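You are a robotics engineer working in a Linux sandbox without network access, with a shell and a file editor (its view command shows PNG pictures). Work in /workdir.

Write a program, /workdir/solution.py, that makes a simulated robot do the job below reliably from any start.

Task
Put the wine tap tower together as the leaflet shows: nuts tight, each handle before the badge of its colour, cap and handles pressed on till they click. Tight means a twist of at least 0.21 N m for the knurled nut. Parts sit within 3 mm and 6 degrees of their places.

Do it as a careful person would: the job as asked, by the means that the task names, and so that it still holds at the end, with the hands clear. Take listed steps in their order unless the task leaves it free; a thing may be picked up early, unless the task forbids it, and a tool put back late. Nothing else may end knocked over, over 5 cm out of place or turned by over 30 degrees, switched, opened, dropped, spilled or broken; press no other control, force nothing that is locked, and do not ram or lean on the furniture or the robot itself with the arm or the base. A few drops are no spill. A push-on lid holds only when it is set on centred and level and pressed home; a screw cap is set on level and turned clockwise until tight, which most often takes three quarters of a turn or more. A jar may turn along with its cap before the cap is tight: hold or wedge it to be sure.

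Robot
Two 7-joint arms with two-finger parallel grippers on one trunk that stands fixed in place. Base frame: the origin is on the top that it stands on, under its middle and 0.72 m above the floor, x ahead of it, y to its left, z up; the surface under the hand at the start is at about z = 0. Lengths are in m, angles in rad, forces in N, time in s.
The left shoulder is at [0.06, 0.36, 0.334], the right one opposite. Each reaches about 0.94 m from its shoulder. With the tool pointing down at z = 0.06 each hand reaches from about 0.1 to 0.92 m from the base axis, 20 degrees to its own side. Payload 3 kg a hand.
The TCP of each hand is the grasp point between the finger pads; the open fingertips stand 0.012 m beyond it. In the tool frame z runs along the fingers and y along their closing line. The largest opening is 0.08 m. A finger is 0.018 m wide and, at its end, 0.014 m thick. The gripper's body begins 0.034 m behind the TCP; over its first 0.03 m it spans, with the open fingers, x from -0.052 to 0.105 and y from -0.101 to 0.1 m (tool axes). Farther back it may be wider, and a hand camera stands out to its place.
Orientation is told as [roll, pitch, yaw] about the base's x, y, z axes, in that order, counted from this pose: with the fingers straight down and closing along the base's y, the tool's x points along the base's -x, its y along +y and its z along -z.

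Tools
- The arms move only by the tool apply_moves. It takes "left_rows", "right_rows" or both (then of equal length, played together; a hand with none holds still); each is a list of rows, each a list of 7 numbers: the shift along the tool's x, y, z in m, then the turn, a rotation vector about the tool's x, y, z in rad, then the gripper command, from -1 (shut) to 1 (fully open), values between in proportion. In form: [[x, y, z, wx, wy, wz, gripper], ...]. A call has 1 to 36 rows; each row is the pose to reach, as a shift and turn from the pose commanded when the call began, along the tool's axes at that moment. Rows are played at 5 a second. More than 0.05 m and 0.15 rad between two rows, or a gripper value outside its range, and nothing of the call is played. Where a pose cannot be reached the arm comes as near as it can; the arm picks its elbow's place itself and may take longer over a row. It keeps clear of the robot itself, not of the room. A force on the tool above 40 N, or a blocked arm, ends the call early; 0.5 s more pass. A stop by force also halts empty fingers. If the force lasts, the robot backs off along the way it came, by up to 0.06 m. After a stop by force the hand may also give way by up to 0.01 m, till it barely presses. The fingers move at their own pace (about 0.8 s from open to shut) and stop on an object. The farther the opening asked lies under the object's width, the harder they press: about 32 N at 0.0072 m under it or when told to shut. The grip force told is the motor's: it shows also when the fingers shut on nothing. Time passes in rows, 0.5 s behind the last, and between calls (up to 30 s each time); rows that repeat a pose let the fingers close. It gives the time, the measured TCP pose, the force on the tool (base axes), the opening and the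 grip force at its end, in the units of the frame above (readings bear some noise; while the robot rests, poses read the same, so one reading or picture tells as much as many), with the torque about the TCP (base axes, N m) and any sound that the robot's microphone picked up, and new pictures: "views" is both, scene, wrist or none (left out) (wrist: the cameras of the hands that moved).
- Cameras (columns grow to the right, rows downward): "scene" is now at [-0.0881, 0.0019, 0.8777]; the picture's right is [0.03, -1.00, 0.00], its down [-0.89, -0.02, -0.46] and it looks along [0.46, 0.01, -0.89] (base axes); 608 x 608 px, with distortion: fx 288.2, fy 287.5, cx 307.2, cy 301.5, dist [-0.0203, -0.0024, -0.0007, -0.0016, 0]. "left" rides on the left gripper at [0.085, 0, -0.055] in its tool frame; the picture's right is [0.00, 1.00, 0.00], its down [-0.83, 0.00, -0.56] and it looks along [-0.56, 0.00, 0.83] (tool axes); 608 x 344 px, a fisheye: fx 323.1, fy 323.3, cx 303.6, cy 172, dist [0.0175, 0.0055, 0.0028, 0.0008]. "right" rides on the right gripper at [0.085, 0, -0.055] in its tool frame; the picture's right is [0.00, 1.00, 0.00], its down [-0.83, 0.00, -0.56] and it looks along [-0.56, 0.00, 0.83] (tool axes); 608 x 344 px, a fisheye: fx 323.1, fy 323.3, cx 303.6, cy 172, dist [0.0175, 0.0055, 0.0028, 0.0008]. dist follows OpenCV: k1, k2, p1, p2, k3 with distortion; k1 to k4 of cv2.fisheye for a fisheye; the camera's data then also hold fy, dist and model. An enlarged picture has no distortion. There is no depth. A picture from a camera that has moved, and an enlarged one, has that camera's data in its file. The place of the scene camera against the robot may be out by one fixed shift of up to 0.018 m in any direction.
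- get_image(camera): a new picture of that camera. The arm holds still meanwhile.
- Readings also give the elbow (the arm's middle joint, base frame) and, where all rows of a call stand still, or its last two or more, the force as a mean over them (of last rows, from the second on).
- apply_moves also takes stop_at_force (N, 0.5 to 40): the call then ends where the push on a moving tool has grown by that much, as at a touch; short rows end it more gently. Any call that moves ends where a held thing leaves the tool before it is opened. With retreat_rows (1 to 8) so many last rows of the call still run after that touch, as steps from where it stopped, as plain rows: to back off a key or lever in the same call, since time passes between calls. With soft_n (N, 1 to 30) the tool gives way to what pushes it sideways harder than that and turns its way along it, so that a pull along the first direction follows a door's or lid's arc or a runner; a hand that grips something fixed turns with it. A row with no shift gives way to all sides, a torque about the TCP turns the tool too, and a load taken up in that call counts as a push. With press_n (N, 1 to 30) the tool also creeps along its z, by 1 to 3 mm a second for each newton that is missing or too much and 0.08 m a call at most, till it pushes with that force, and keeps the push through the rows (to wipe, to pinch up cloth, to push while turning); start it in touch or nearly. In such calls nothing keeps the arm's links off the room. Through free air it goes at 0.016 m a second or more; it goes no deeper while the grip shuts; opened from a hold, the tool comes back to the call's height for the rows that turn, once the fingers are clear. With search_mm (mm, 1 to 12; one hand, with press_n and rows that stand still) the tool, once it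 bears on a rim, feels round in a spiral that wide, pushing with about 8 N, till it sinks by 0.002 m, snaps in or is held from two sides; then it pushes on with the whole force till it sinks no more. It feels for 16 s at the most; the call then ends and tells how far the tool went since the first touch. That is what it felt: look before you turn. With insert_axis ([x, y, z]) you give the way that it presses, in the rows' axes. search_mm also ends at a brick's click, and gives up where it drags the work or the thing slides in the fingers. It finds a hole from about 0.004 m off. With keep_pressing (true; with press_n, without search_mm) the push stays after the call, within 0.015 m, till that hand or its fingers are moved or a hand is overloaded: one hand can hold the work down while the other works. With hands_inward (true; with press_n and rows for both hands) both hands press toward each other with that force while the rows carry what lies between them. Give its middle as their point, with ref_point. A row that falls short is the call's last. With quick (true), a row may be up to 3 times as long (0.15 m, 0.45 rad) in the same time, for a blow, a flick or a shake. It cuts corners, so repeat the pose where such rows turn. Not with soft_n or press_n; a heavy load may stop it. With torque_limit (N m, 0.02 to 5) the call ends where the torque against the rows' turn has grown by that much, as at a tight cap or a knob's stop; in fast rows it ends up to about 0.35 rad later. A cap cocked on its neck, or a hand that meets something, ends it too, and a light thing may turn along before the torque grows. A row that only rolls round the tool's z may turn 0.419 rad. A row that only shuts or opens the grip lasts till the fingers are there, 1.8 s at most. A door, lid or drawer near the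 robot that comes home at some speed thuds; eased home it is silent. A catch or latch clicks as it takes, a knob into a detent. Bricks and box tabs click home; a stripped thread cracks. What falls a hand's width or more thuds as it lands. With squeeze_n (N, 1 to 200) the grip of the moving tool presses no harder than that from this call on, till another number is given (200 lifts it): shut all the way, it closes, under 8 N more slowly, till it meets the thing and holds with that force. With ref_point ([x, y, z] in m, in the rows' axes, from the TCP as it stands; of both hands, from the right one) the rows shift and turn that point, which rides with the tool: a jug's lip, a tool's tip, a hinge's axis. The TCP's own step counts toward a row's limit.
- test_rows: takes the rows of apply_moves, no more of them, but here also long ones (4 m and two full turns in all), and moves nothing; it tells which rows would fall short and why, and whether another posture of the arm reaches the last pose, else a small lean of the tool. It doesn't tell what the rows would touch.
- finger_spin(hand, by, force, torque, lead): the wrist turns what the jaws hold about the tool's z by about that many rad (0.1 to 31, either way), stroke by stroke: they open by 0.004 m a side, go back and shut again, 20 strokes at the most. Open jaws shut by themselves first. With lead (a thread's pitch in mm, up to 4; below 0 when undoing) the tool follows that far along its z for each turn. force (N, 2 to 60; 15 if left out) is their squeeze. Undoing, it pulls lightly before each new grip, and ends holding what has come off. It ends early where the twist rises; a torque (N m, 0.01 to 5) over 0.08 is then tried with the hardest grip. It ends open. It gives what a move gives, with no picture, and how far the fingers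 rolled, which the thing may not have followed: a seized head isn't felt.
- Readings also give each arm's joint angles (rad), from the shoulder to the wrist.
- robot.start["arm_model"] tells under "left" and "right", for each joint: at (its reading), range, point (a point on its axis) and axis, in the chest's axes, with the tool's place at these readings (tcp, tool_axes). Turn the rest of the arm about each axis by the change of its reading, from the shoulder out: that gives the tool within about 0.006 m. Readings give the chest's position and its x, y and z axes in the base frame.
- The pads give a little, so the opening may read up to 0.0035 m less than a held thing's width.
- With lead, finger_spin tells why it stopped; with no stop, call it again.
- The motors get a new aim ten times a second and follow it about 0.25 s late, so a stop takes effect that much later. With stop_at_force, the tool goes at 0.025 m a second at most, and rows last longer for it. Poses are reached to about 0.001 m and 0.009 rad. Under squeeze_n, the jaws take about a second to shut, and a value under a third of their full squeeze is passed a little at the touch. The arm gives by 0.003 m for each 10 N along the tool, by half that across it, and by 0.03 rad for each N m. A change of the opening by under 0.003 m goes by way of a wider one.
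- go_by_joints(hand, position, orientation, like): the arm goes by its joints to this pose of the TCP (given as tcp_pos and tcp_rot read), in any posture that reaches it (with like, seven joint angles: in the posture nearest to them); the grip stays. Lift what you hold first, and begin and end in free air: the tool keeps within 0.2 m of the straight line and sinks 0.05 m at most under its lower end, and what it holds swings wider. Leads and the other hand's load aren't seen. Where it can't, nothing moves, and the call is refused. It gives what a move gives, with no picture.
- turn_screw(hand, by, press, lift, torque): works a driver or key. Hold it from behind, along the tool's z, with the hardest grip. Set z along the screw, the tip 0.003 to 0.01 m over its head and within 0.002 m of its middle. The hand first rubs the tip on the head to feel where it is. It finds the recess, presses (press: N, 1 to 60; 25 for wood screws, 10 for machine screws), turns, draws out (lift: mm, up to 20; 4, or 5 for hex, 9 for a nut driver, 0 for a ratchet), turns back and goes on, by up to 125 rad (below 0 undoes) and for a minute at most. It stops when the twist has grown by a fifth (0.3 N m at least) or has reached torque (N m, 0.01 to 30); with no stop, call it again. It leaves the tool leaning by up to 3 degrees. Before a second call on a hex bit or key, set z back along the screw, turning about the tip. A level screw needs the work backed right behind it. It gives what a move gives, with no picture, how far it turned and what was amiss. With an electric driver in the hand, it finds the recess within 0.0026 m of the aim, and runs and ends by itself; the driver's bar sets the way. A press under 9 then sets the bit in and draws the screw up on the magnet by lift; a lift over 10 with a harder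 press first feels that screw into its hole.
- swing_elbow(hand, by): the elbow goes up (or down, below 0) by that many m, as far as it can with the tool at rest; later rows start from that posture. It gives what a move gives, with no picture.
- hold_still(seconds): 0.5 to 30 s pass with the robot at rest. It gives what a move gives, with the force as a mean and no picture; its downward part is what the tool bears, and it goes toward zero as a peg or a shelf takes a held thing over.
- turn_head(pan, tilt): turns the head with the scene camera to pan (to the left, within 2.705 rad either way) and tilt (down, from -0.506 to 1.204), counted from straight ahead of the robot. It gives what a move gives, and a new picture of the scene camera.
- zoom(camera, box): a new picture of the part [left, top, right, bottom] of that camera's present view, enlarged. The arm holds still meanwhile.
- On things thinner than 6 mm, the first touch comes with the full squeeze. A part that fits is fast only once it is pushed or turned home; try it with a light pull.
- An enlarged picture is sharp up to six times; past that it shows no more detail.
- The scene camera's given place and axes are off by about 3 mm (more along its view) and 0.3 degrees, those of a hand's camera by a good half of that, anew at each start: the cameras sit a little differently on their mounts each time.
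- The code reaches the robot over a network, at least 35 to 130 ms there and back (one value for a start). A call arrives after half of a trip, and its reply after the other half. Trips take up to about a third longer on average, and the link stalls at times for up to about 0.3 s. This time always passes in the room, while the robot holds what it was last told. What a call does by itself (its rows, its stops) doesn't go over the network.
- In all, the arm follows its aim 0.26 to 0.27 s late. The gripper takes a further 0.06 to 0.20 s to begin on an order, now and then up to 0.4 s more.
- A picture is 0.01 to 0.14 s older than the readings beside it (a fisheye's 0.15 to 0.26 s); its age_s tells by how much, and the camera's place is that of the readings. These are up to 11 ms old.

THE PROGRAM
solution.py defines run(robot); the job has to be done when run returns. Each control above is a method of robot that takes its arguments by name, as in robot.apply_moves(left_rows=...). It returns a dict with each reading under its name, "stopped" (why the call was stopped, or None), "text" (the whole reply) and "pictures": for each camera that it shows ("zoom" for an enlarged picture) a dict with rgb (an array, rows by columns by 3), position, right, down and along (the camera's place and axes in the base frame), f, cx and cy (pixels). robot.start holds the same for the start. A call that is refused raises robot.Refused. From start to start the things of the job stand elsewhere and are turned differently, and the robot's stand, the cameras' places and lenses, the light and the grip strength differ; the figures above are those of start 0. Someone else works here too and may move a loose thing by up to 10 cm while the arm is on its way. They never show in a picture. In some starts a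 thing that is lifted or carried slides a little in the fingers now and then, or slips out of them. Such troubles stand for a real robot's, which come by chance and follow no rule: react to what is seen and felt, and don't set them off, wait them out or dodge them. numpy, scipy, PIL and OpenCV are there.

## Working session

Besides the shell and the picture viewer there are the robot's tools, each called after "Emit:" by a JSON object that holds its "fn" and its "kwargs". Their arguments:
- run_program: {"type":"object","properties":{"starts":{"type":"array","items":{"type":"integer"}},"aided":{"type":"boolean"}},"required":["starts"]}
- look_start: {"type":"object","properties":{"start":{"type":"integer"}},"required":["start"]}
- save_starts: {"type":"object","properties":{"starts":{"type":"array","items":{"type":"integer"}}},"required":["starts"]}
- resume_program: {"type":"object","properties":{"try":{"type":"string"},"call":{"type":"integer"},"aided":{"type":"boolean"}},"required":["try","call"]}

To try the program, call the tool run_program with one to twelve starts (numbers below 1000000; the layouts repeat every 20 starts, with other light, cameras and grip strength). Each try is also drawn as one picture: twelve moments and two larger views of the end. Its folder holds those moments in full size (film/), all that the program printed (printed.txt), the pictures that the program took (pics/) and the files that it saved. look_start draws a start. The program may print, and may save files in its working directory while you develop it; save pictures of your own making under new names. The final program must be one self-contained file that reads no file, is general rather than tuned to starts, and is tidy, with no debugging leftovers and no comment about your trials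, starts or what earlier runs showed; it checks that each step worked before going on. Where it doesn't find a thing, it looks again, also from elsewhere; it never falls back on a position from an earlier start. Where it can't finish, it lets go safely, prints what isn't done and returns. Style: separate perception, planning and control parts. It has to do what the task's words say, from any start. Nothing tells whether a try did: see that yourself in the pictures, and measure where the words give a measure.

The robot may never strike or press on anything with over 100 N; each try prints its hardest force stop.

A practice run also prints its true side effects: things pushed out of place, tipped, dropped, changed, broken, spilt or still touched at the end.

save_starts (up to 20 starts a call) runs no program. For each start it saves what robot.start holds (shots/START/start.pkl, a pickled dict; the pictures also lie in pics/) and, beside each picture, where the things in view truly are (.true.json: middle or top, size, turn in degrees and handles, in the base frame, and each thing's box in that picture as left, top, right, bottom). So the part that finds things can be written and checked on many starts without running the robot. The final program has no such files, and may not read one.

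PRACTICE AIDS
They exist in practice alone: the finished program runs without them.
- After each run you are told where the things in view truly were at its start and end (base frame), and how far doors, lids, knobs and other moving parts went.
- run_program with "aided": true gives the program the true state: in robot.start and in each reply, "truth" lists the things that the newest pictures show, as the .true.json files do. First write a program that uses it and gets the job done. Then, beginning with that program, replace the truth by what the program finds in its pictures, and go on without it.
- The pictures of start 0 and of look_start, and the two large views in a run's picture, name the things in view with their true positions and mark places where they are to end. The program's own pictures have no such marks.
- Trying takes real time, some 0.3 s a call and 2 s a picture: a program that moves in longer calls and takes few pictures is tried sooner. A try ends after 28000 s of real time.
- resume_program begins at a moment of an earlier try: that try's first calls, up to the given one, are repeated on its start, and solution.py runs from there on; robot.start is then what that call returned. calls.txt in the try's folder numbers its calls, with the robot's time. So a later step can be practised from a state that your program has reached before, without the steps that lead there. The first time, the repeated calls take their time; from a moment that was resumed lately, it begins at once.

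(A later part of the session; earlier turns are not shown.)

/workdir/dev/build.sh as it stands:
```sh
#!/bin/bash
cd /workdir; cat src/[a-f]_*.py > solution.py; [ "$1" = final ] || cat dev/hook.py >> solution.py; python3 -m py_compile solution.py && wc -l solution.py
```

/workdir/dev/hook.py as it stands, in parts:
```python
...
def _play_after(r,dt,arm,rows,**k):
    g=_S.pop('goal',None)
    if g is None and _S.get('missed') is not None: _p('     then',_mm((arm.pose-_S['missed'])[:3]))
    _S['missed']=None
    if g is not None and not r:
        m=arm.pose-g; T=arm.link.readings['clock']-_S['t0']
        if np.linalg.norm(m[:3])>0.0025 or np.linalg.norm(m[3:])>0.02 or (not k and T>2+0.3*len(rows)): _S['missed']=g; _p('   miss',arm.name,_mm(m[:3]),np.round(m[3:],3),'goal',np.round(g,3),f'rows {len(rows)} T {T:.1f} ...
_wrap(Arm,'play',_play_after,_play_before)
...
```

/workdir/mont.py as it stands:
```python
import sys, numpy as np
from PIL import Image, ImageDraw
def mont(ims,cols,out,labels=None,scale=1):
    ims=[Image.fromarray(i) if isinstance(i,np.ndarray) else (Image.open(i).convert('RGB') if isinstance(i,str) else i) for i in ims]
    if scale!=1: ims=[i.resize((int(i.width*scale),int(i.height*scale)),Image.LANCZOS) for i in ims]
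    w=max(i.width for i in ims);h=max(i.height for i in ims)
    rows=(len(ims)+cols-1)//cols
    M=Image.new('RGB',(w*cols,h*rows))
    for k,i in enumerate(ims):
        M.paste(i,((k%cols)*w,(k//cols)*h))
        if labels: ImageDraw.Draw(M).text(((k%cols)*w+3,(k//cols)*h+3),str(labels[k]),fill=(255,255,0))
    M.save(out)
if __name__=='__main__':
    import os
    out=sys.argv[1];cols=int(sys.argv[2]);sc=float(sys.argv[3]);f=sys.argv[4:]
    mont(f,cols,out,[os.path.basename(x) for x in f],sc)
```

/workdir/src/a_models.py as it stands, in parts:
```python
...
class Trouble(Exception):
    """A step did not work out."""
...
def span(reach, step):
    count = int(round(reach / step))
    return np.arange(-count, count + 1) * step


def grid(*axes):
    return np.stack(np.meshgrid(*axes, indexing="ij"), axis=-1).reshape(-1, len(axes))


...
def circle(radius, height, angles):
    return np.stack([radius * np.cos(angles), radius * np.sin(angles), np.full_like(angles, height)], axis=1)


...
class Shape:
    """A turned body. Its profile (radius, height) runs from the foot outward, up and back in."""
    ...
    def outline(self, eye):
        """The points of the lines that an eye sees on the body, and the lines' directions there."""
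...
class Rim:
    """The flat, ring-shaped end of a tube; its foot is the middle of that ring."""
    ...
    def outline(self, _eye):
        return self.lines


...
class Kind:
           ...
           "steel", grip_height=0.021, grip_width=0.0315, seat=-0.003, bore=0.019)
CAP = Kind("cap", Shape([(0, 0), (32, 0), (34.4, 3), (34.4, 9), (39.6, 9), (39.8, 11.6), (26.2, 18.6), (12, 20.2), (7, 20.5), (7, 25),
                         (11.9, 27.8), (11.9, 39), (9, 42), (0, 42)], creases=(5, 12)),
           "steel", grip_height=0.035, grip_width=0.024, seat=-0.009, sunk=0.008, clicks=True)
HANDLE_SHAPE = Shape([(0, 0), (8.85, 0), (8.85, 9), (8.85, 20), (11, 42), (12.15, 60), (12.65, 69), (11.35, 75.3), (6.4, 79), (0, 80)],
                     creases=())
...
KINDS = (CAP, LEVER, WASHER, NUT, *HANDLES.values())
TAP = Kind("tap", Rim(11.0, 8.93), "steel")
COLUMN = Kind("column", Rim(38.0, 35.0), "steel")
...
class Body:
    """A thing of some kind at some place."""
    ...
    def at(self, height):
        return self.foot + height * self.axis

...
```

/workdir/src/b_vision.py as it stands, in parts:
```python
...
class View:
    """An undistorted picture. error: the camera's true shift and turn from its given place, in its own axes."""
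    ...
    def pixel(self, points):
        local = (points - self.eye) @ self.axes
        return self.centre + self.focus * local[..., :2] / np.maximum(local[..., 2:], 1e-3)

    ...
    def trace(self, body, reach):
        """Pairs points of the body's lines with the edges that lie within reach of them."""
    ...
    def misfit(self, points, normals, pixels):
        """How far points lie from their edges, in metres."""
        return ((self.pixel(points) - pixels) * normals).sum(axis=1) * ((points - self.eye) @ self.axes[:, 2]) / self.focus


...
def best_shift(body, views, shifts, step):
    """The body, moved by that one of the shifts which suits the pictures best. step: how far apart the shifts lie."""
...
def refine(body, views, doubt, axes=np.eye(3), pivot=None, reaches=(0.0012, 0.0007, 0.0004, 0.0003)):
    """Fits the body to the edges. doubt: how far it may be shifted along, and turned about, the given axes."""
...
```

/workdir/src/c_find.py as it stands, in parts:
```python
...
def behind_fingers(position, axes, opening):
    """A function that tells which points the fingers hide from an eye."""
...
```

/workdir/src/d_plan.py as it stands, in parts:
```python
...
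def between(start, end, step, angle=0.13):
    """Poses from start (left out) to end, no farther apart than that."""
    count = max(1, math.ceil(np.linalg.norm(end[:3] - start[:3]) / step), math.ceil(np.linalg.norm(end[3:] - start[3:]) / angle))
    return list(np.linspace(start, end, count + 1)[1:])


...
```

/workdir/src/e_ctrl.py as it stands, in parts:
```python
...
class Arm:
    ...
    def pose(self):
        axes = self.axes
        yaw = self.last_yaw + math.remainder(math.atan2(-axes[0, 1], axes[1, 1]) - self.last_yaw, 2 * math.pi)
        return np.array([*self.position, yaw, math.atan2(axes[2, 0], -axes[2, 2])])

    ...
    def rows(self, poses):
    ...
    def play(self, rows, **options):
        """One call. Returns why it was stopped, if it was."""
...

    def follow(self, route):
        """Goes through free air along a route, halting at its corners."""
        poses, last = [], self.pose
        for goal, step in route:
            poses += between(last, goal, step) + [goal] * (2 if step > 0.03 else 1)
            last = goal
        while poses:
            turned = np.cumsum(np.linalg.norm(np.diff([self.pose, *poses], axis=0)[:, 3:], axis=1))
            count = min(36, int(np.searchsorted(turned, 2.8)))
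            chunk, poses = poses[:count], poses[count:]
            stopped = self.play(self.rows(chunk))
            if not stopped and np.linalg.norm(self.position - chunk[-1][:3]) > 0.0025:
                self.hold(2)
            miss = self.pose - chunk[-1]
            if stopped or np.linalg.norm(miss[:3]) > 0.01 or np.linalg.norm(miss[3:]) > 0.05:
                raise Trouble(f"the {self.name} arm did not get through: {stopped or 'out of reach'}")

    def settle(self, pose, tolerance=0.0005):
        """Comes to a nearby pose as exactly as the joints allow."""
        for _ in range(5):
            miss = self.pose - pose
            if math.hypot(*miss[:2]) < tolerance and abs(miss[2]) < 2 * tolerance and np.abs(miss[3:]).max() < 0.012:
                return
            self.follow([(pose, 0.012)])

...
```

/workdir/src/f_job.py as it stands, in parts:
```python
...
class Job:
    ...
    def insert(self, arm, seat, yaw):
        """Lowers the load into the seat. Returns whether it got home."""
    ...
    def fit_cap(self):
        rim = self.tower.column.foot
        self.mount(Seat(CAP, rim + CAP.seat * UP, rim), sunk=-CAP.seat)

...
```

Emit:
{"fn": "run_program", "kwargs": {"starts": [0], "aided": true}}

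```text
start 0: the program ran to its end; ended at 206 s after 116 calls; force stops 0; side effects: none; picture: runs/023_start0/film.png
truly, at the start (base frame, m): brass lever middle [0.344, 0.448, 0.038], turned -90.0 degrees; nylon washer middle [0.281, 0.437, 0.012], turned -94.0 degrees; brass lever middle [0.344, 0.396, 0.038], turned -90.0 degrees; nylon washer middle [0.284, 0.399, 0.012], turned -91.0 degrees; brass lever middle [0.344, 0.344, 0.038], turned -90.0 degrees; nylon washer middle [0.302, 0.331, 0.012], turned -107.0 degrees; brass lever middle [0.344, 0.292, 0.038], turned -90.0 degrees; nylon washer middle [0.264, 0.292, 0.02], turned -90.0 degrees; knurled nut middle [0.266, -0.184, 0.019], turned -88.0 degrees; green handle middle [0.324, -0.296, 0.048], turned -90.0 degrees; knurled nut middle [0.272, -0.242, 0.019], turned -94.0 degrees; yellow handle middle [0.324, -0.192, 0.048], turned -90.0 degrees; knurled nut middle [0.26, -0.293, 0.019], turned -84.0 degrees; pink handle middle [0.324, -0.348, 0.048], turned -90.0 degrees; knurled nut middle [0.272, -0.347, 0.019], turned -85.0 degrees; red handle middle [0.324, -0.244, 0.048], turned -90.0 degrees
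truly, at the end (base frame, m): brass lever middle [0.344, 0.448, 0.038], turned -90.0 degrees; nylon washer middle [0.281, 0.437, 0.012], turned -94.0 degrees; brass lever middle [0.344, 0.396, 0.038], turned -90.0 degrees; nylon washer middle [0.284, 0.399, 0.012], turned -91.0 degrees; brass lever middle [0.344, 0.344, 0.038], turned -90.0 degrees; nylon washer middle [0.302, 0.331, 0.012], turned -107.0 degrees; brass lever middle [0.344, 0.292, 0.038], turned -90.0 degrees; nylon washer middle [0.264, 0.292, 0.02], turned -90.0 degrees; knurled nut middle [0.266, -0.184, 0.019], turned -88.0 degrees; green handle middle [0.324, -0.296, 0.048], turned -90.0 degrees; knurled nut middle [0.272, -0.242, 0.019], turned -94.0 degrees; yellow handle middle [0.324, -0.192, 0.048], turned -90.0 degrees; knurled nut middle [0.26, -0.293, 0.019], turned -84.0 degrees; pink handle middle [0.324, -0.348, 0.048], turned -90.0 degrees; knurled nut middle [0.272, -0.347, 0.019], turned -85.0 degrees; red handle middle [0.324, -0.244, 0.048], turned -90.0 degrees
146.3]    miss right [-0.9, 0.8, 0.9] [0.004 0.002] goal [ 0.4  -0.48  0.68  0.    0.  ] rows 11 T 9.1 [-0.04 -0.41 -0.19  1.55 -0.09  1.99 -0.25]
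[  79  147.1]      then [0.8, 958.3, 2.1]
[  81  150.0]    miss left [-3.0, -3.1, 1.0] [-0.005 -0.006] goal [0.35  0.418 0.322 0.    0.47 ] rows 11 T 2.9 [-0.11 -0.48 -0.04  2.54 -0.08  1.55 -0.12]
[  82  151.0]      then [-2.9, -3.0, 1.1]
[  88  154.8] survey [298.7, 368.4, 24.8] 5.9s
[  88  154.8]       washer mid [263.3, 292.4, 21.9] tilt 15.3 sc 1.08 | err [-0.7, 0.4, 1.9] ttilt 0
[  88  154.8]       washer mid [283.2, 399.7, 11.8] tilt 0.0 sc 1.08 | err [-0.8, 0.7, -0.2] ttilt 0
[  88  154.8]       washer mid [280.4, 438.6, 13.0] tilt 13.5 sc 1.08 | err [-0.6, 1.6, 1.0] ttilt 0
[  88  154.8]       washer mid [302.1, 331.4, 11.4] tilt 0.0 sc 1.02 | err [0.1, 0.4, -0.6] ttilt 0
[  88  154.8]       lever mid [344.0, 448.6, 36.4] tilt 0.0 sc 0.99 | err [-0.0, 0.6, -1.6] ttilt 0
[  88  154.8]       lever mid [343.7, 396.4, 36.2] tilt 0.0 sc 0.99 | err [-0.3, 0.4, -1.8] ttilt 0
[  88  154.8]       lever mid [343.3, 292.4, 37.0] tilt 0.0 sc 0.97 | err [-0.7, 0.4, -1.0] ttilt 0
[  88  154.8]       lever mid [343.5, 344.3, 36.6] tilt 0.0 sc 0.96 | err [-0.5, 0.3, -1.4] ttilt 0
[  89  154.8] choose left cap [ 0.402 -0.25   0.047 -0.4    0.2  ] cost 0.68 yaw -0.40 4.0s [ 0.  -0.5  0.1  2.5  0.1  1.6  0.1]
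[  91  171.7]    miss left [3.5, 1.9, 1.8] [-0.002  0.001] goal [ 0.402 -0.25   0.083 -0.4    0.2  ] rows 24 T 5.8 [ 0.7   0.93  0.46  1.37 -0.28  1.09  0.76]
[  92  172.8]      then [3.5, 1.9, 1.8]
[  94  173.8]   again cap mid [401.3, -249.7, 30.9] tilt 0.0 sc 0.79 moved [0.2, 0.4, -0.5]
[ 106  192.7]   inhand cap mid [432.5, 51.4, 270.1] tilt 3.0 sc 0.69 dfoot [1.7, -1.1, -1.2] dmid [0.8, -0.5, -1.2] nominal  1.0s
[ 109  195.9]   inhand cap mid [433.4, 50.2, 262.3] tilt 0.3 sc 0.70 dfoot [0.0, 0.2, 0.0] dmid [0.0, 0.2, 0.0] nominal  0.7s
[ 110  198.9]   feel True tcp [435.0, 49.3, 264.2] foot [435.0, 49.0, 226.0] F [1.3, 0.0, -0.8] w 0.0233
[ 111  200.4]    > heard: snap
[ 111  200.4]   press 12 {} foot [433.7, 49.8, 220.7] F [-6.5, 6.2, 9.9]
[ 113  203.6]    miss left [0.6, -0.5, -3.5] [-0.    -0.001] goal [ 0.434  0.05   0.309 -0.401  0.251] rows 6 T 1.8 [ 0.22 -0.02  0.45  2.12  0.08  1.28  0.23]
[ 114  204.6]      then [0.5, -0.6, -3.6]
[ 116  205.6]   mounted cap mid [434.3, 49.7, 241.0] tilt 1.2 sc 0.78 dfoot [1.3, -0.6, -3.1] dtip [0.5, -0.3, -3.1]
  the cap is not in its place
[ 116  205.6] END cpu 55
```

```bash
cd /workdir && cat runs/023_start0/printed.txt | cut -c1-230; ls runs/023_start0
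```

```text
[   1    3.8]    miss left [-4.7, -2.9, -3.8] [0. 0.] goal [0.4  0.48 0.68 0.   0.  ] rows 14 T 3.8 [-0.03 -0.43 -0.19  1.58 -0.09  1.98 -0.24]
[   2    4.8]      then [-4.5, -3.1, -3.9]
[   6   19.0]    miss left [5.5, 3.1, 2.4] [0.002 0.   ] goal [0.326 0.18  0.344 0.    0.45 ] rows 15 T 9.3 [ 0.13 -0.46  0.29  2.44  0.29  1.58  0.3 ]
[   7   20.0]      then [5.6, 3.1, 2.6]
[  10   24.7]    miss left [-0.3, 0.4, -0.6] [ 0.    -0.003] goal [0.334 0.181 0.279 0.    0.6  ] rows 4 T 3.7 [ 0.13 -0.27  0.3   2.47  0.29  1.5   0.29]
[  11   25.7]      then [-0.3, 0.4, -0.5]
[  24   41.1] calib [1.2, -0.4, 1.8, -3.6, 1.2, 6.7] [333.6, 182.2, 204.0]
[  25   52.7]    miss left [-4.9, -0.6, 2.9] [ 0.001 -0.006] goal [0.393 0.45  0.652 0.    0.03 ] rows 31 T 11.6 [-0.05 -0.49 -0.13  1.69 -0.07  1.96 -0.19]
[  26   53.7]      then [-4.5, -1.0, 2.5]
[  27   55.0]    miss left [1.3, -1.5, -2.6] [0.002 0.005] goal [0.4  0.48 0.68 0.   0.  ] rows 3 T 1.3 [-0.06 -0.4  -0.18  1.56 -0.08  1.99 -0.25]
[  28   55.9]      then [1.2, -1.6, -2.6]
[  29   60.0]    miss right [-0.2, 2.7, 2.4] [0.003 0.002] goal [ 0.325 -0.086  0.344  0.     0.45 ] rows 17 T 4.1 [ 0.23 -0.32  0.4   2.31  0.37  1.52  0.49]
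[  30   61.0]      then [-0.1, 2.7, 2.5]
[  42   75.6]    miss right [0.4, 0.1, -2.7] [ 0.001 -0.004] goal [ 0.333 -0.082  0.284  1.2    0.25 ] rows 17 T 4.2 [ 0.42 -0.3   0.4   2.48  0.02  1.17 -0.42]
[  43   76.6]      then [0.5, 0.2, -2.7]
[  48   81.8] calib [0.4, -0.2, 0.2, -3.8, 0.4, -9.8] [333.5, -81.5, 204.1]
[  49   93.1]    miss right [-0.3, -2.0, -1.9] [-0.002  0.001] goal [ 0.394 -0.447  0.657  0.     0.025] rows 33 T 11.3 [ 0.02 -0.48 -0.17  1.68 -0.09  1.96 -0.16]
[  50   94.1]      then [-0.2, -1.6, -1.9]
[  52   99.0]    miss left [3.7, 2.2, 2.5] [ 0.001 -0.002] goal [0.334 0.094 0.294 0.    0.4  ] rows 15 T 3.7 [ 0.18 -0.3   0.44  2.42  0.35  1.35  0.45]
[  53  100.0]      then [3.8, 2.3, 2.6]
[  59  107.1]    miss left [1.9, 0.7, -3.0] [-0.007 -0.002] goal [0.434 0.05  0.322 0.    0.4  ] rows 5 T 2.3 [0.15 0.03 0.46 2.04 0.21 1.42 0.53]
[  60  108.1]      then [1.8, 0.6, -3.0]
[  62  109.1] tower [[333.6, 182.2, 204.0], [333.4, 94.1, 204.1], [333.4, 6.2, 204.1], [333.5, -81.5, 204.1]] [433.4, 50.1, 232.1] ['green', 'yellow', 'pink', 'red']
[  63  114.4]    miss left [0.6, -1.4, 2.2] [0.005 0.004] goal [0.4  0.48 0.68 0.   0.  ] rows 15 T 5.3 [-0.13 -0.4  -0.13  1.54 -0.06  2.   -0.27]
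[  64  115.4]      then [0.8, -1.6, 2.0]
[  70  132.4]    miss right [-2.9, -1.4, 2.0] [0.004 0.001] goal [ 0.373 -0.222  0.322  0.     0.47 ] rows 13 T 3.3 [ 0.16 -0.35  0.16  2.41  0.18  1.53  0.24]
[  71  133.4]      then [-2.8, -1.5, 2.2]
[  77  137.2] survey [321.8, -271.2, 33.5] 6.2s
[  77  137.2]       pink handle mid [324.3, -348.1, 48.7] tilt 0.0 sc 1.03 | err [0.3, -0.1, 0.7] ttilt 0
[  77  137.2]       yellow handle mid [322.4, -192.5, 46.3] tilt 0.0 sc 1.01 | err [-1.6, -0.5, -1.7] ttilt 0
[  77  137.2]       nut mid [272.2, -348.0, 19.1] tilt 0.0 sc 1.00 | err [0.2, -1.0, 0.1] ttilt 0
[  77  137.2]       cap mid [401.2, -250.1, 31.4] tilt 0.0 sc 0.98
[  77  137.2]       nut mid [259.4, -294.3, 18.6] tilt 0.0 sc 0.98 | err [-0.6, -1.3, -0.4] ttilt 0
[  77  137.2]       red handle mid [322.5, -244.6, 47.9] tilt 0.0 sc 0.97 | err [-1.5, -0.6, -0.1] ttilt 0
[  77  137.2]       nut mid [270.3, -243.5, 19.3] tilt 0.0 sc 0.95 | err [-1.7, -1.5, 0.3] ttilt 0
[  77  137.2]       nut mid [263.5, -185.0, 17.7] tilt 0.0 sc 0.93 | err [-2.5, -1.0, -1.3] ttilt 0
[  77  137.2]       green handle mid [323.8, -296.4, 47.3] tilt 0.0 sc 0.91 | err [-0.2, -0.4, -0.7] ttilt 0
[  78  146.3]    miss right [-0.9, 0.8, 0.9] [0.004 0.002] goal [ 0.4  -0.48  0.68  0.    0.  ] rows 11 T 9.1 [-0.04 -0.41 -0.19  1.55 -0.09  1.99 -0.25]
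[  79  147.1]      then [0.8, 958.3, 2.1]
[  81  150.0]    miss left [-3.0, -3.1, 1.0] [-0.005 -0.006] goal [0.35  0.418 0.322 0.    0.47 ] rows 11 T 2.9 [-0.11 -0.48 -0.04  2.54 -0.08  1.55 -0.12]
[  82  151.0]      then [-2.9, -3.0, 1.1]
[  88  154.8] survey [298.7, 368.4, 24.8] 5.9s
[  88  154.8]       washer mid [263.3, 292.4, 21.9] tilt 15.3 sc 1.08 | err [-0.7, 0.4, 1.9] ttilt 0
[  88  154.8]       washer mid [283.2, 399.7, 11.8] tilt 0.0 sc 1.08 | err [-0.8, 0.7, -0.2] ttilt 0
[  88  154.8]       washer mid [280.4, 438.6, 13.0] tilt 13.5 sc 1.08 | err [-0.6, 1.6, 1.0] ttilt 0
[  88  154.8]       washer mid [302.1, 331.4, 11.4] tilt 0.0 sc 1.02 | err [0.1, 0.4, -0.6] ttilt 0
[  88  154.8]       lever mid [344.0, 448.6, 36.4] tilt 0.0 sc 0.99 | err [-0.0, 0.6, -1.6] ttilt 0
[  88  154.8]       lever mid [343.7, 396.4, 36.2] tilt 0.0 sc 0.99 | err [-0.3, 0.4, -1.8] ttilt 0
[  88  154.8]       lever mid [343.3, 292.4, 37.0] tilt 0.0 sc 0.97 | err [-0.7, 0.4, -1.0] ttilt 0
[  88  154.8]       lever mid [343.5, 344.3, 36.6] tilt 0.0 sc 0.96 | err [-0.5, 0.3, -1.4] ttilt 0
[  89  154.8] choose left cap [ 0.402 -0.25   0.047 -0.4    0.2  ] cost 0.68 yaw -0.40 4.0s [ 0.  -0.5  0.1  2.5  0.1  1.6  0.1]
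[  91  171.7]    miss left [3.5, 1.9, 1.8] [-0.002  0.001] goal [ 0.402 -0.25   0.083 -0.4    0.2  ] rows 24 T 5.8 [ 0.7   0.93  0.46  1.37 -0.28  1.09  0.76]
[  92  172.8]      then [3.5, 1.9, 1.8]
[  94  173.8]   again cap mid [401.3, -249.7, 30.9] tilt 0.0 sc 0.79 moved [0.2, 0.4, -0.5]
[ 106  192.7]   inhand cap mid [432.5, 51.4, 270.1] tilt 3.0 sc 0.69 dfoot [1.7, -1.1, -1.2] dmid [0.8, -0.5, -1.2] nominal  1.0s
[ 109  195.9]   inhand cap mid [433.4, 50.2, 262.3] tilt 0.3 sc 0.70 dfoot [0.0, 0.2, 0.0] dmid [0.0, 0.2, 0.0] nominal  0.7s
[ 110  198.9]   feel True tcp [435.0, 49.3, 264.2] foot [435.0, 49.0, 226.0] F [1.3, 0.0, -0.8] w 0.0233
[ 111  200.4]    > heard: snap
[ 111  200.4]   press 12 {} foot [433.7, 49.8, 220.7] F [-6.5, 6.2, 9.9]
[ 113  203.6]    miss left [0.6, -0.5, -3.5] [-0.    -0.001] goal [ 0.434  0.05   0.309 -0.401  0.251] rows 6 T 1.8 [ 0.22 -0.02  0.45  2.12  0.08  1.28  0.23]
[ 114  204.6]      then [0.5, -0.6, -3.6]
[ 116  205.6]   mounted cap mid [434.3, 49.7, 241.0] tilt 1.2 sc 0.78 dfoot [1.3, -0.6, -3.1] dtip [0.5, -0.3, -3.1]
  the cap is not in its place
[ 116  205.6] END cpu 55




calls.txt
d0077_survey.jpg
d0088_survey.jpg
d0094_again.jpg
d0106_inhand.jpg
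d0109_inhand.jpg
d0116_mounted.jpg
film
film.png
k0077_survey.pkl
k0088_survey.pkl
k0094_again.pkl
k0106_inhand.pkl
k0109_inhand.pkl
k0116_mounted.pkl
pics
printed.txt
solution.py
```

View /workdir/runs/023_start0/film.png

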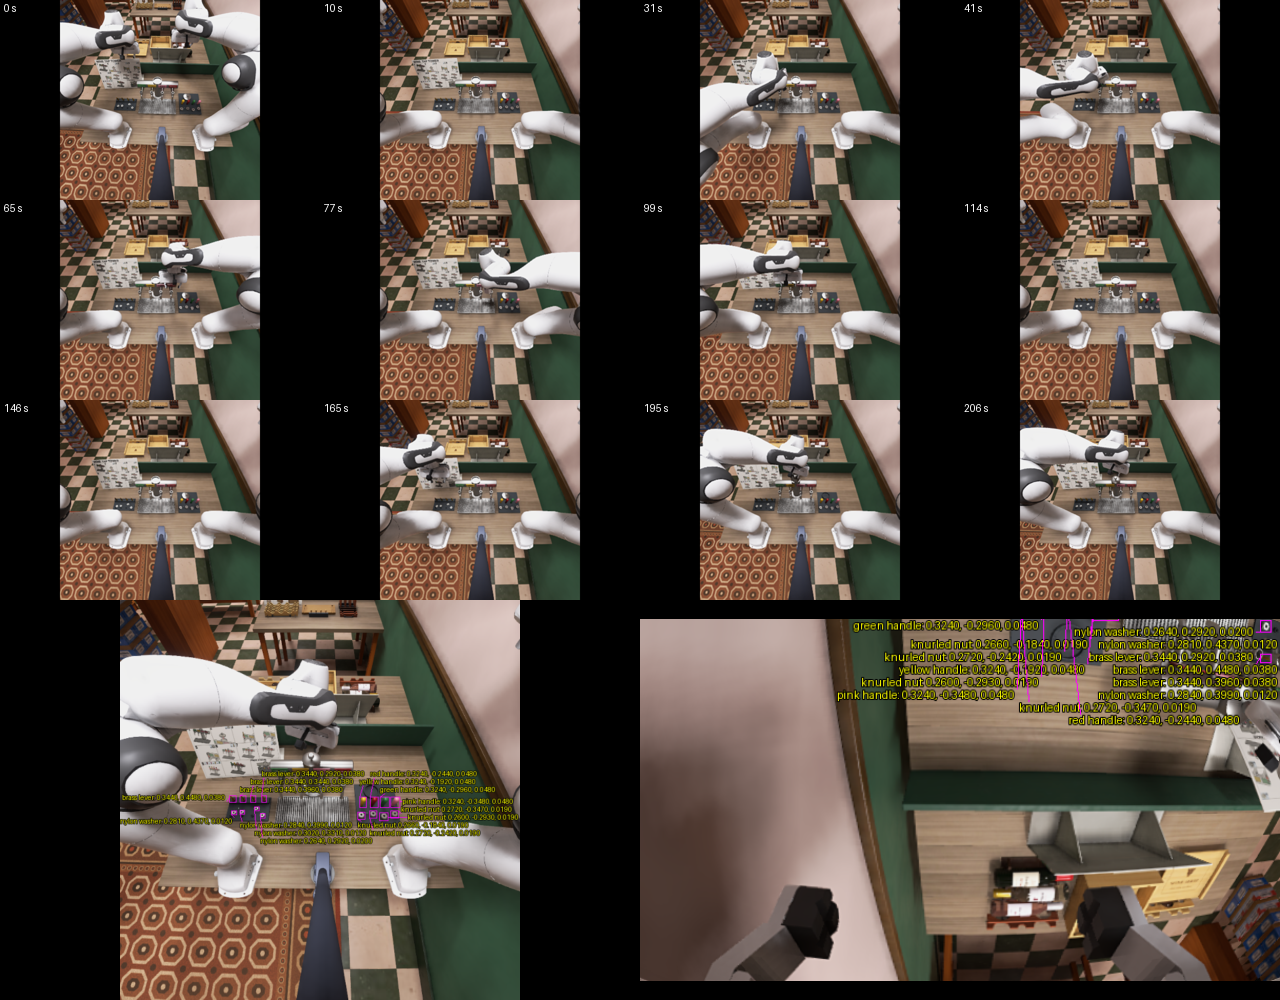

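```bash
cd /workdir/runs/023_start0 && python3 ../../mont.py /tmp/m.png 3 1 d0094_again.jpg d0106_inhand.jpg d0109_inhand.jpg d0116_mounted.jpg d0077_survey.jpg d0088_survey.jpg && python3 -c "
from PIL import Image
print(Image.open('/tmp/m.png').size, Image.open('d0116_mounted.jpg').size)"
```

```text
(1824, 1216) (608, 608)
```

View /tmp/m.png

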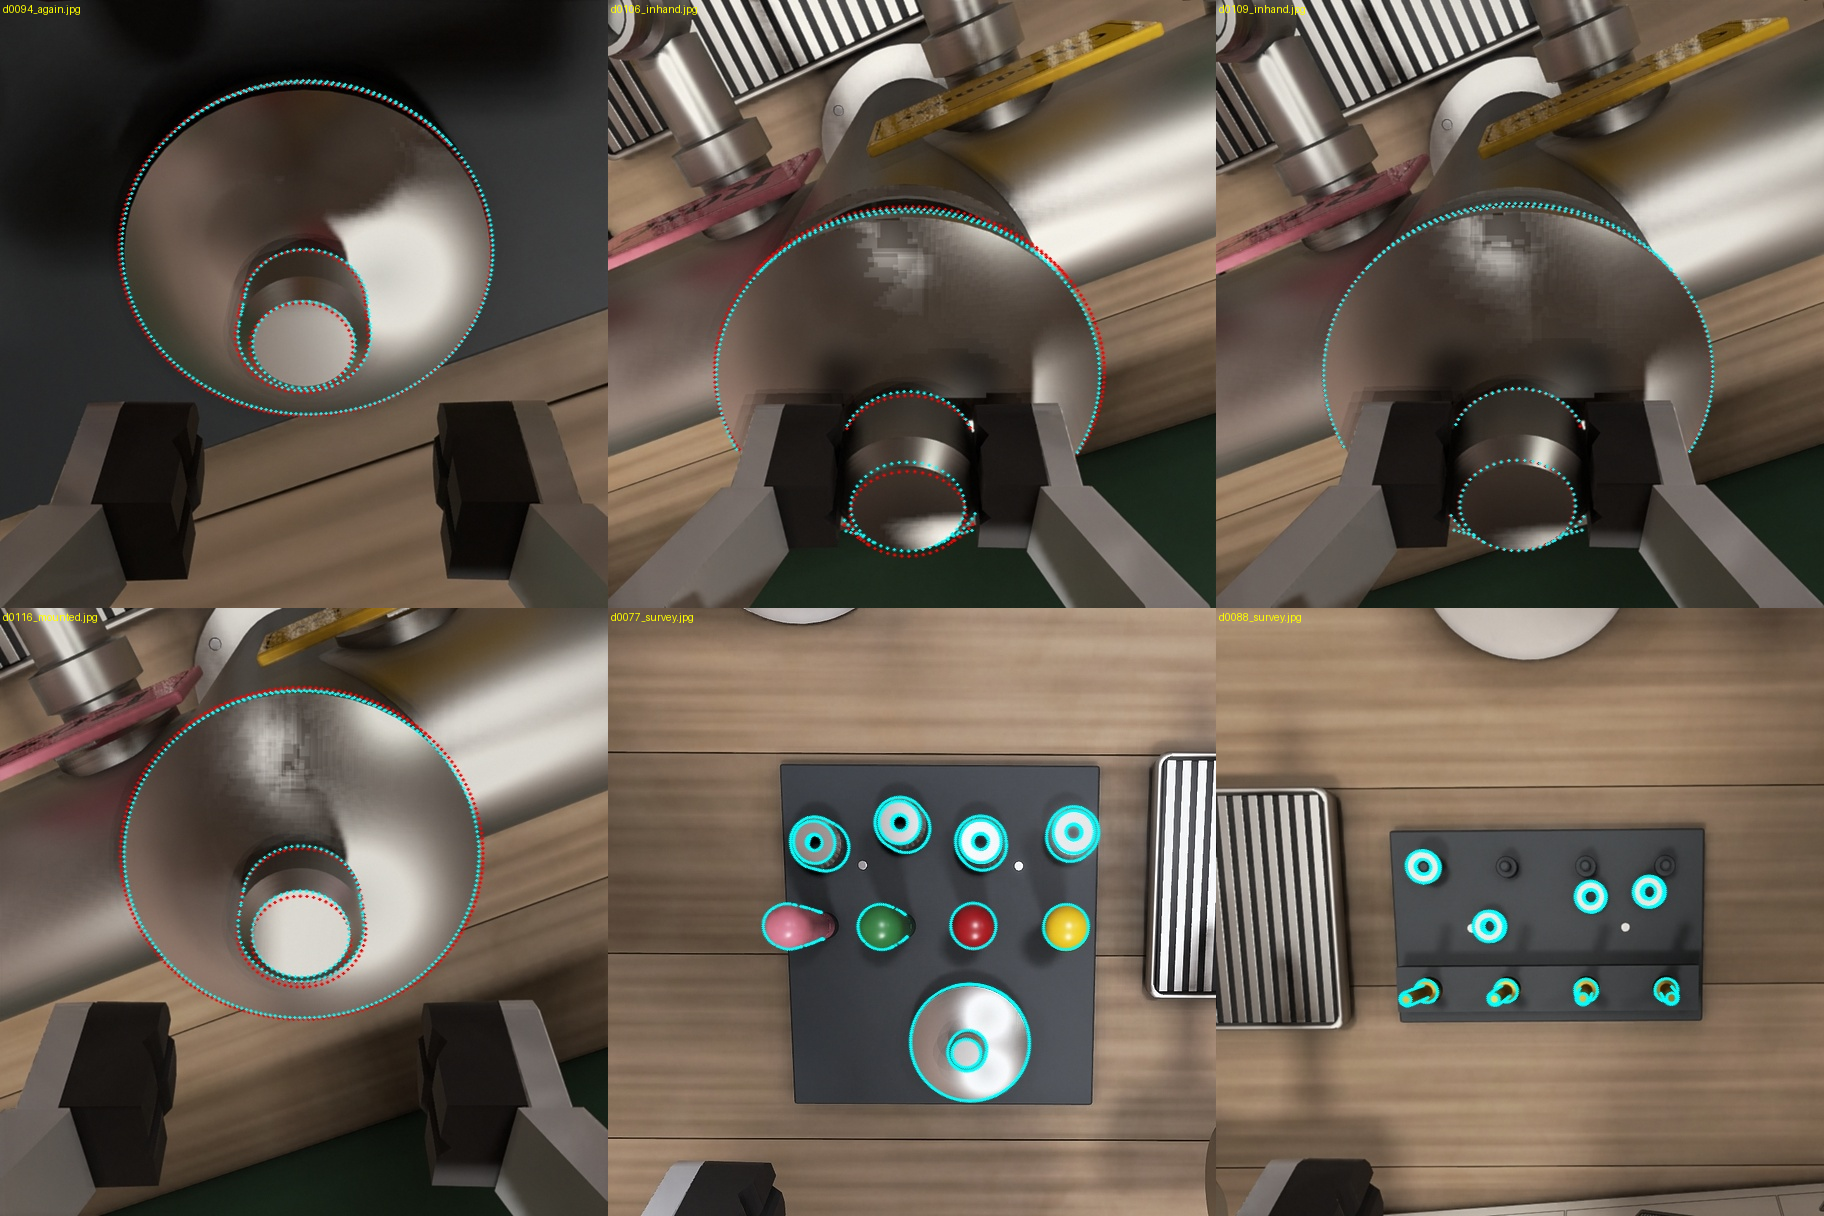

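```bash
cd /workdir && cat dev/pv.py; ls runs/020_start*/ | head -80 | tr '\n' ' '; ls dev /tmp/E.pkl
```

```text
import sys,pickle,glob,time
sys.path.insert(0,'/workdir')
exec(open('/workdir/src/a_models.py').read()+open('/workdir/src/b_vision.py').read())
from mont import mont
def ld(d,n,err=np.zeros(6)):
    p=pickle.load(open(f'{d}/{n}.pkl','rb')); v=View(p,err); v.st=p['st']; return v
def draw(v,bodies,im=None):
    im=v.rgb.copy() if im is None else im
    for b in bodies:
        pts,n=v.outline(b)
        for u in v.pixel(pts): cv2.circle(im,tuple(int(round(x*8)) for x in u),6,(0,255,255),-1,cv2.LINE_AA,3)
        u=v.pixel(b.middle); cv2.putText(im,f'{b.kind.name[:6]} {b.score:.2f}',(int(u[0])-25,int(u[1])-18),0,0.45,(255,60,255),1,cv2.LINE_AA)
    return im
DIRS=sorted(glob.glob('/workdir/runs/020_*'))
runs/020_start10/: calls.txt cap1_0.pkl cap1_0.png cap1_1.pkl cap1_1.png column.pkl column.png film film.png full.pkl full.png handle0_0.pkl handle0_0.png handle0_1.pkl handle0_1.png left_tap0.pkl left_tap0.png left_tap1.pkl left_tap1.png left_tap2.pkl left_tap2.png left_tap3.pkl left_tap3.png left_tap4.pkl left_tap4.png left_tray.pkl left_tray.png left_wide.pkl left_wide.png lever4_0.pkl lever4_0.png lever4_1.pkl lever4_1.png ltray.pkl ltray.png nut2_0.pkl nut2_0.png nut2_1.pkl nut2_1.png nut3_0.pkl nut3_0.png nut3_1.pkl nut3_1.png pics printed.txt right_tap0.pkl right_tap0.png right_tap1.pkl right_tap1.png right_tap2.pkl right_tap2.png right_tap3.pkl right_tap3.png right_tap4.pkl right_tap4.png right_tray.pkl right_tray.png right_wide.pkl right_wide.png rtray.pkl rtray.png solution.py tower.pkl tower.png truth.pkl washer0_0.pkl washer0_0.png washer0_1.pkl washer0_1.png washer1_0.pkl washer1_0.png washer1_1.pkl washer1_1.png washer2_0.pkl washer2_0.png washer2_1.pkl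 washer2_1.png washer3_0.pkl washer3_0.png /tmp/E.pkl

dev:
base.py
build.sh
e1.py
e10.py
e11.py
e12.py
e13.py
e14.py
e15.py
e2.py
e3.py
e4.py
e5.py
e6.py
e7.py
e8.py
e9.py
hook.py
kin.py
mk.sh
pv.py
ring.py
```

```bash
cd /workdir && cat > dev/kv.py <<'E'
import sys,pickle,glob,time
sys.path.insert(0,'/workdir')
exec(''.join(open(f).read() for f in sorted(glob.glob('/workdir/src/[a-e]_*.py'))))
from mont import mont
np.set_printoptions(precision=4,suppress=True,linewidth=200)
BYNAME={k.name:k for k in (*KINDS,TAP,COLUMN)}
NOSCREEN=lambda e,p:np.zeros(len(p),bool)
def unflat(x):
    if isinstance(x,tuple) and x and isinstance(x[0],str):
        if x[0]=='B': return Body(BYNAME[x[1]],x[2],x[3],x[4],x[5])
        if x[0]=='V':
            _,png,f,c,eye,axes,pos,ax,w=x
            v=View(dict(rgb=cv2.imdecode(png,1),f=f,cx=c[0],cy=c[1],position=eye,right=axes[:,0],down=axes[:,1],along=axes[:,2]),np.zeros(6),behind_fingers(pos,ax,w))
            v.hand=(pos,ax,w); return v
    if isinstance(x,list): return [unflat(y) for y in x]
    return x
def kl(f): return [unflat(x) for x in pickle.load(open(f,'rb'))]
def ld(d,n,err=np.zeros(6)):
    p=pickle.load(open(f'{d}/{n}.pkl','rb')); v=View(p,err,NOSCREEN); v.st=p['st']; return v
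def draw(v,bodies,im=None,label=True):
    im=v.rgb.copy() if im is None else im
    for b in bodies:
        if b is None: continue
        pts,n=v.outline(b)
        for u in v.pixel(pts): cv2.circle(im,tuple(int(round(x*8)) for x in u),6,(0,255,255),-1,cv2.LINE_AA,3)
        u=v.pixel(b.middle)
        if label: cv2.putText(im,f'{b.kind.name[:6]} {b.score:.2f}',(int(u[0])-25,int(u[1])-18),0,0.45,(255,60,255),1,cv2.LINE_AA)
    return im
def sheet(ims,cols,out='/tmp/m.png',scale=1):
    ims=[cv2.resize(i,None,fx=scale,fy=scale,interpolation=cv2.INTER_AREA) if scale!=1 else i for i in ims]
    h,w=max(i.shape[0] for i in ims),max(i.shape[1] for i in ims)
    S=np.zeros((h*math.ceil(len(ims)/cols),w*cols,3),np.uint8)
    for k,i in enumerate(ims): S[k//cols*h:k//cols*h+i.shape[0],k%cols*w:k%cols*w+i.shape[1]]=i
    cv2.imwrite(out,S[...,::-1])
def mm(v): return np.round(np.asarray(v)*1000,1).tolist()
DIRS=sorted(glob.glob('/workdir/runs/020_*'))
E
cat > /tmp/capfit.py <<'E'
exec(open('/workdir/dev/kv.py').read())
E=pickle.load(open('/tmp/E.pkl','rb')); print(list(E)[:3])
R='/workdir/runs/023_start0/'
b,v,r,_=kl(R+'k0116_mounted.pkl')
b2,v2,r2,_=kl(R+'k0094_again.pkl')
def ring(views,rad,foot,free,keep=None):
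    K=Kind('r',Rim(rad),'steel'); body=Body(K,np.array(foot,float)); x=np.zeros(4)
    for reach in (0.0012,0.0006,0.0004):
        tr=[vv.trace(body,reach) for vv in views]
        def f(t):
            out=[]
            for vv,(p,n,px) in zip(views,tr):
                q=body.foot+(p-body.foot)*(1+t[3]/K.shape.radius)+t[:3]
                out.append(vv.misfit(q,n,px))
            return np.concatenate([np.concatenate(out)/0.0001,t/np.array(free)])
        t=least_squares(f,np.zeros(4),loss='soft_l1',x_scale=1e-3).x
        K=Kind('r',Rim((K.shape.radius+t[3])*1000),'steel'); body=Body(K,body.foot+t[:3])
    return mm(body.foot),mm(K.shape.radius),body
a=ring([v],39.3,[.4334,.0501,.2335],[1e-6,1e-6,.01,.01]);print(a[:2])
k=ring([v],9,[.4334,.0501,.2625],[1e-6,1e-6,.01,.01]);print(k[:2])
ims=[draw(v,[a[2],k[2]],label=False),v.rgb]
for d in DIRS[:6]:
    key=[k for k in E if d in str(k) and 'right' in str(k)] 
    e=E[key[0]] if key else E[d]['right']
    vs=[ld(d,f'cap1_{j}',e) for j in (0,1)]
    c=Body(CAP,np.array([.4015,-.25,.010]),sunk=.008)
    c=refine(best_shift(c,vs,grid(span(.003,.0005),span(.003,.0005),span(.003,.0005)),.0005),vs,[.002]*3+[1e-6]*3)
    a=ring(vs,39.5,c.at(.0105),[.01]*4);k=ring(vs,9,c.at(.042),[.01]*4);print(d[-8:],mm(c.foot),a[:2],k[:2])
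ims+=[draw(x,[a[2],k[2]],label=False) for x in vs]
sheet(ims,2)
E
python3 /tmp/capfit.py
```

```text
[('/workdir/runs/020_start10', 'left'), ('/workdir/runs/020_start10', 'right'), ('/workdir/runs/020_start13', 'left')]
([433.4, 50.1, 234.9], 39.0)
([433.4, 50.1, 262.9], 9.0)
_start10 [401.9, -249.7, 9.5] ([405.4, -249.8, 13.2], 41.5) ([402.0, -249.7, 51.3], 9.1)
_start13 [403.6, -249.7, 6.9] ([402.6, -249.8, 20.9], 39.3) ([402.4, -249.8, 49.6], 9.1)
0_start2 [403.5, -250.7, 8.1] ([402.4, -250.7, 22.0], 39.2) ([402.6, -250.8, 49.9], 9.2)
_start25 [401.4, -250.1, 9.4] ([402.3, -250.1, 19.2], 40.3) ([401.4, -250.1, 51.2], 9.0)
_start36 [404.1, -250.1, 7.0] ([402.6, -250.0, 22.1], 39.1) ([402.8, -250.1, 49.9], 9.1)
_start39 [402.1, -250.4, 9.1] ([401.2, -250.5, 23.2], 39.2) ([402.4, -250.2, 50.1], 9.0)
```

View /tmp/m.png

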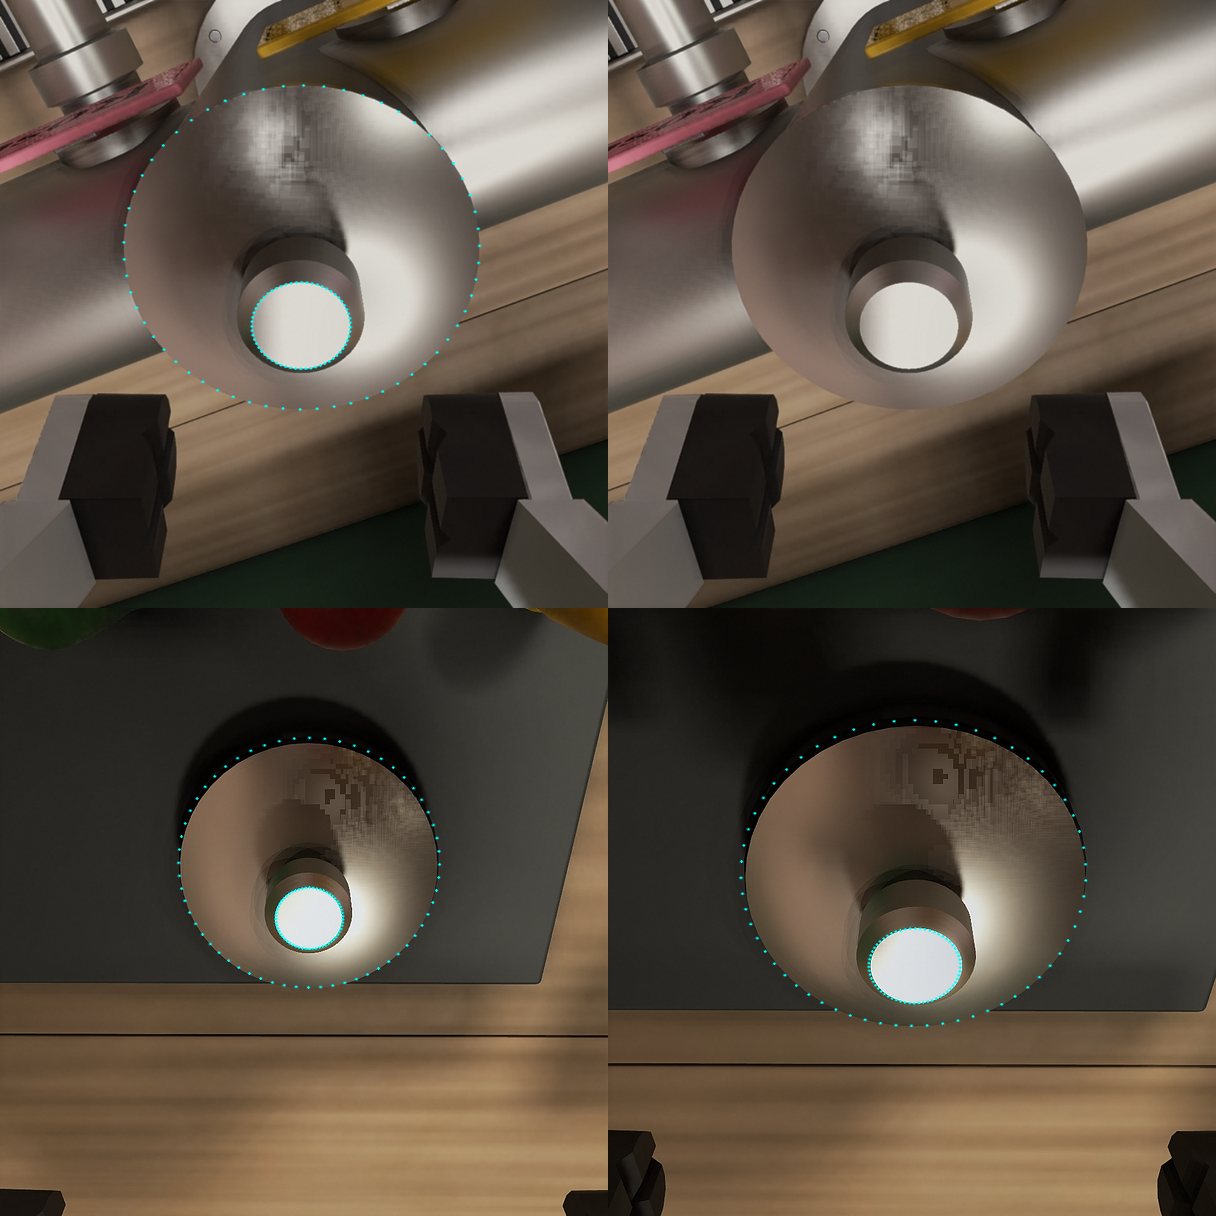

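```bash
cd /workdir && python3 - <<'E'
s=open('src/a_models.py').read()
old=s[s.index('CAP = Kind('):s.index('HANDLE_SHAPE =')]
new='''CAP = Kind("cap", Shape([(0, 0), (32, 0), (34.4, 3), (34.4, 11), (39, 11), (39, 14), (26, 20), (12, 21.6), (7, 22), (7, 25),
                         (11.9, 27.8), (11.9, 39), (9, 42), (0, 42)], creases=(5, 12)),
           "steel", grip_height=0.035, grip_width=0.024, seat=-0.011, sunk=0.012, clicks=True)
'''
s=s.replace(old,new)
open('src/a_models.py','w').write(s)
s=open('src/f_job.py').read()
s=s.replace("sunk=-CAP.seat)","sunk=CAP.sunk)")
open('src/f_job.py','w').write(s)
s=open('src/e_ctrl.py').read()
old=s[s.index("    def follow(self, route):"):s.index("    def settle(")]
new='''    def follow(self, route):
        """Goes through free air along a route, halting at its corners. Each call starts anew from the measured pose."""
        for goal, step in route:
            poses = between(self.pose, goal, step)
            for chunk in np.array_split(poses, math.ceil(len(poses) / 14)):
                stopped = self.play(self.rows(chunk))
                miss = self.pose - chunk[-1]
                if stopped or np.linalg.norm(miss[:3]) > 0.015 or np.linalg.norm(miss[3:]) > 0.05:
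                    raise Trouble(f"the {self.name} arm did not get through: {stopped or 'out of reach'}")

'''
s=s.replace(old,new)
open('src/e_ctrl.py','w').write(s)
s=open('dev/hook.py').read()
s=s.replace("np.linalg.norm(m[:3])>0.0025 or np.linalg.norm(m[3:])>0.02 or (not k and T>2+0.3*len(rows))","np.linalg.norm(m[:3])>0.007 or np.linalg.norm(m[3:])>0.03")
open('dev/hook.py','w').write(s)
E
bash dev/build.sh
```

```text
1574 solution.py
```

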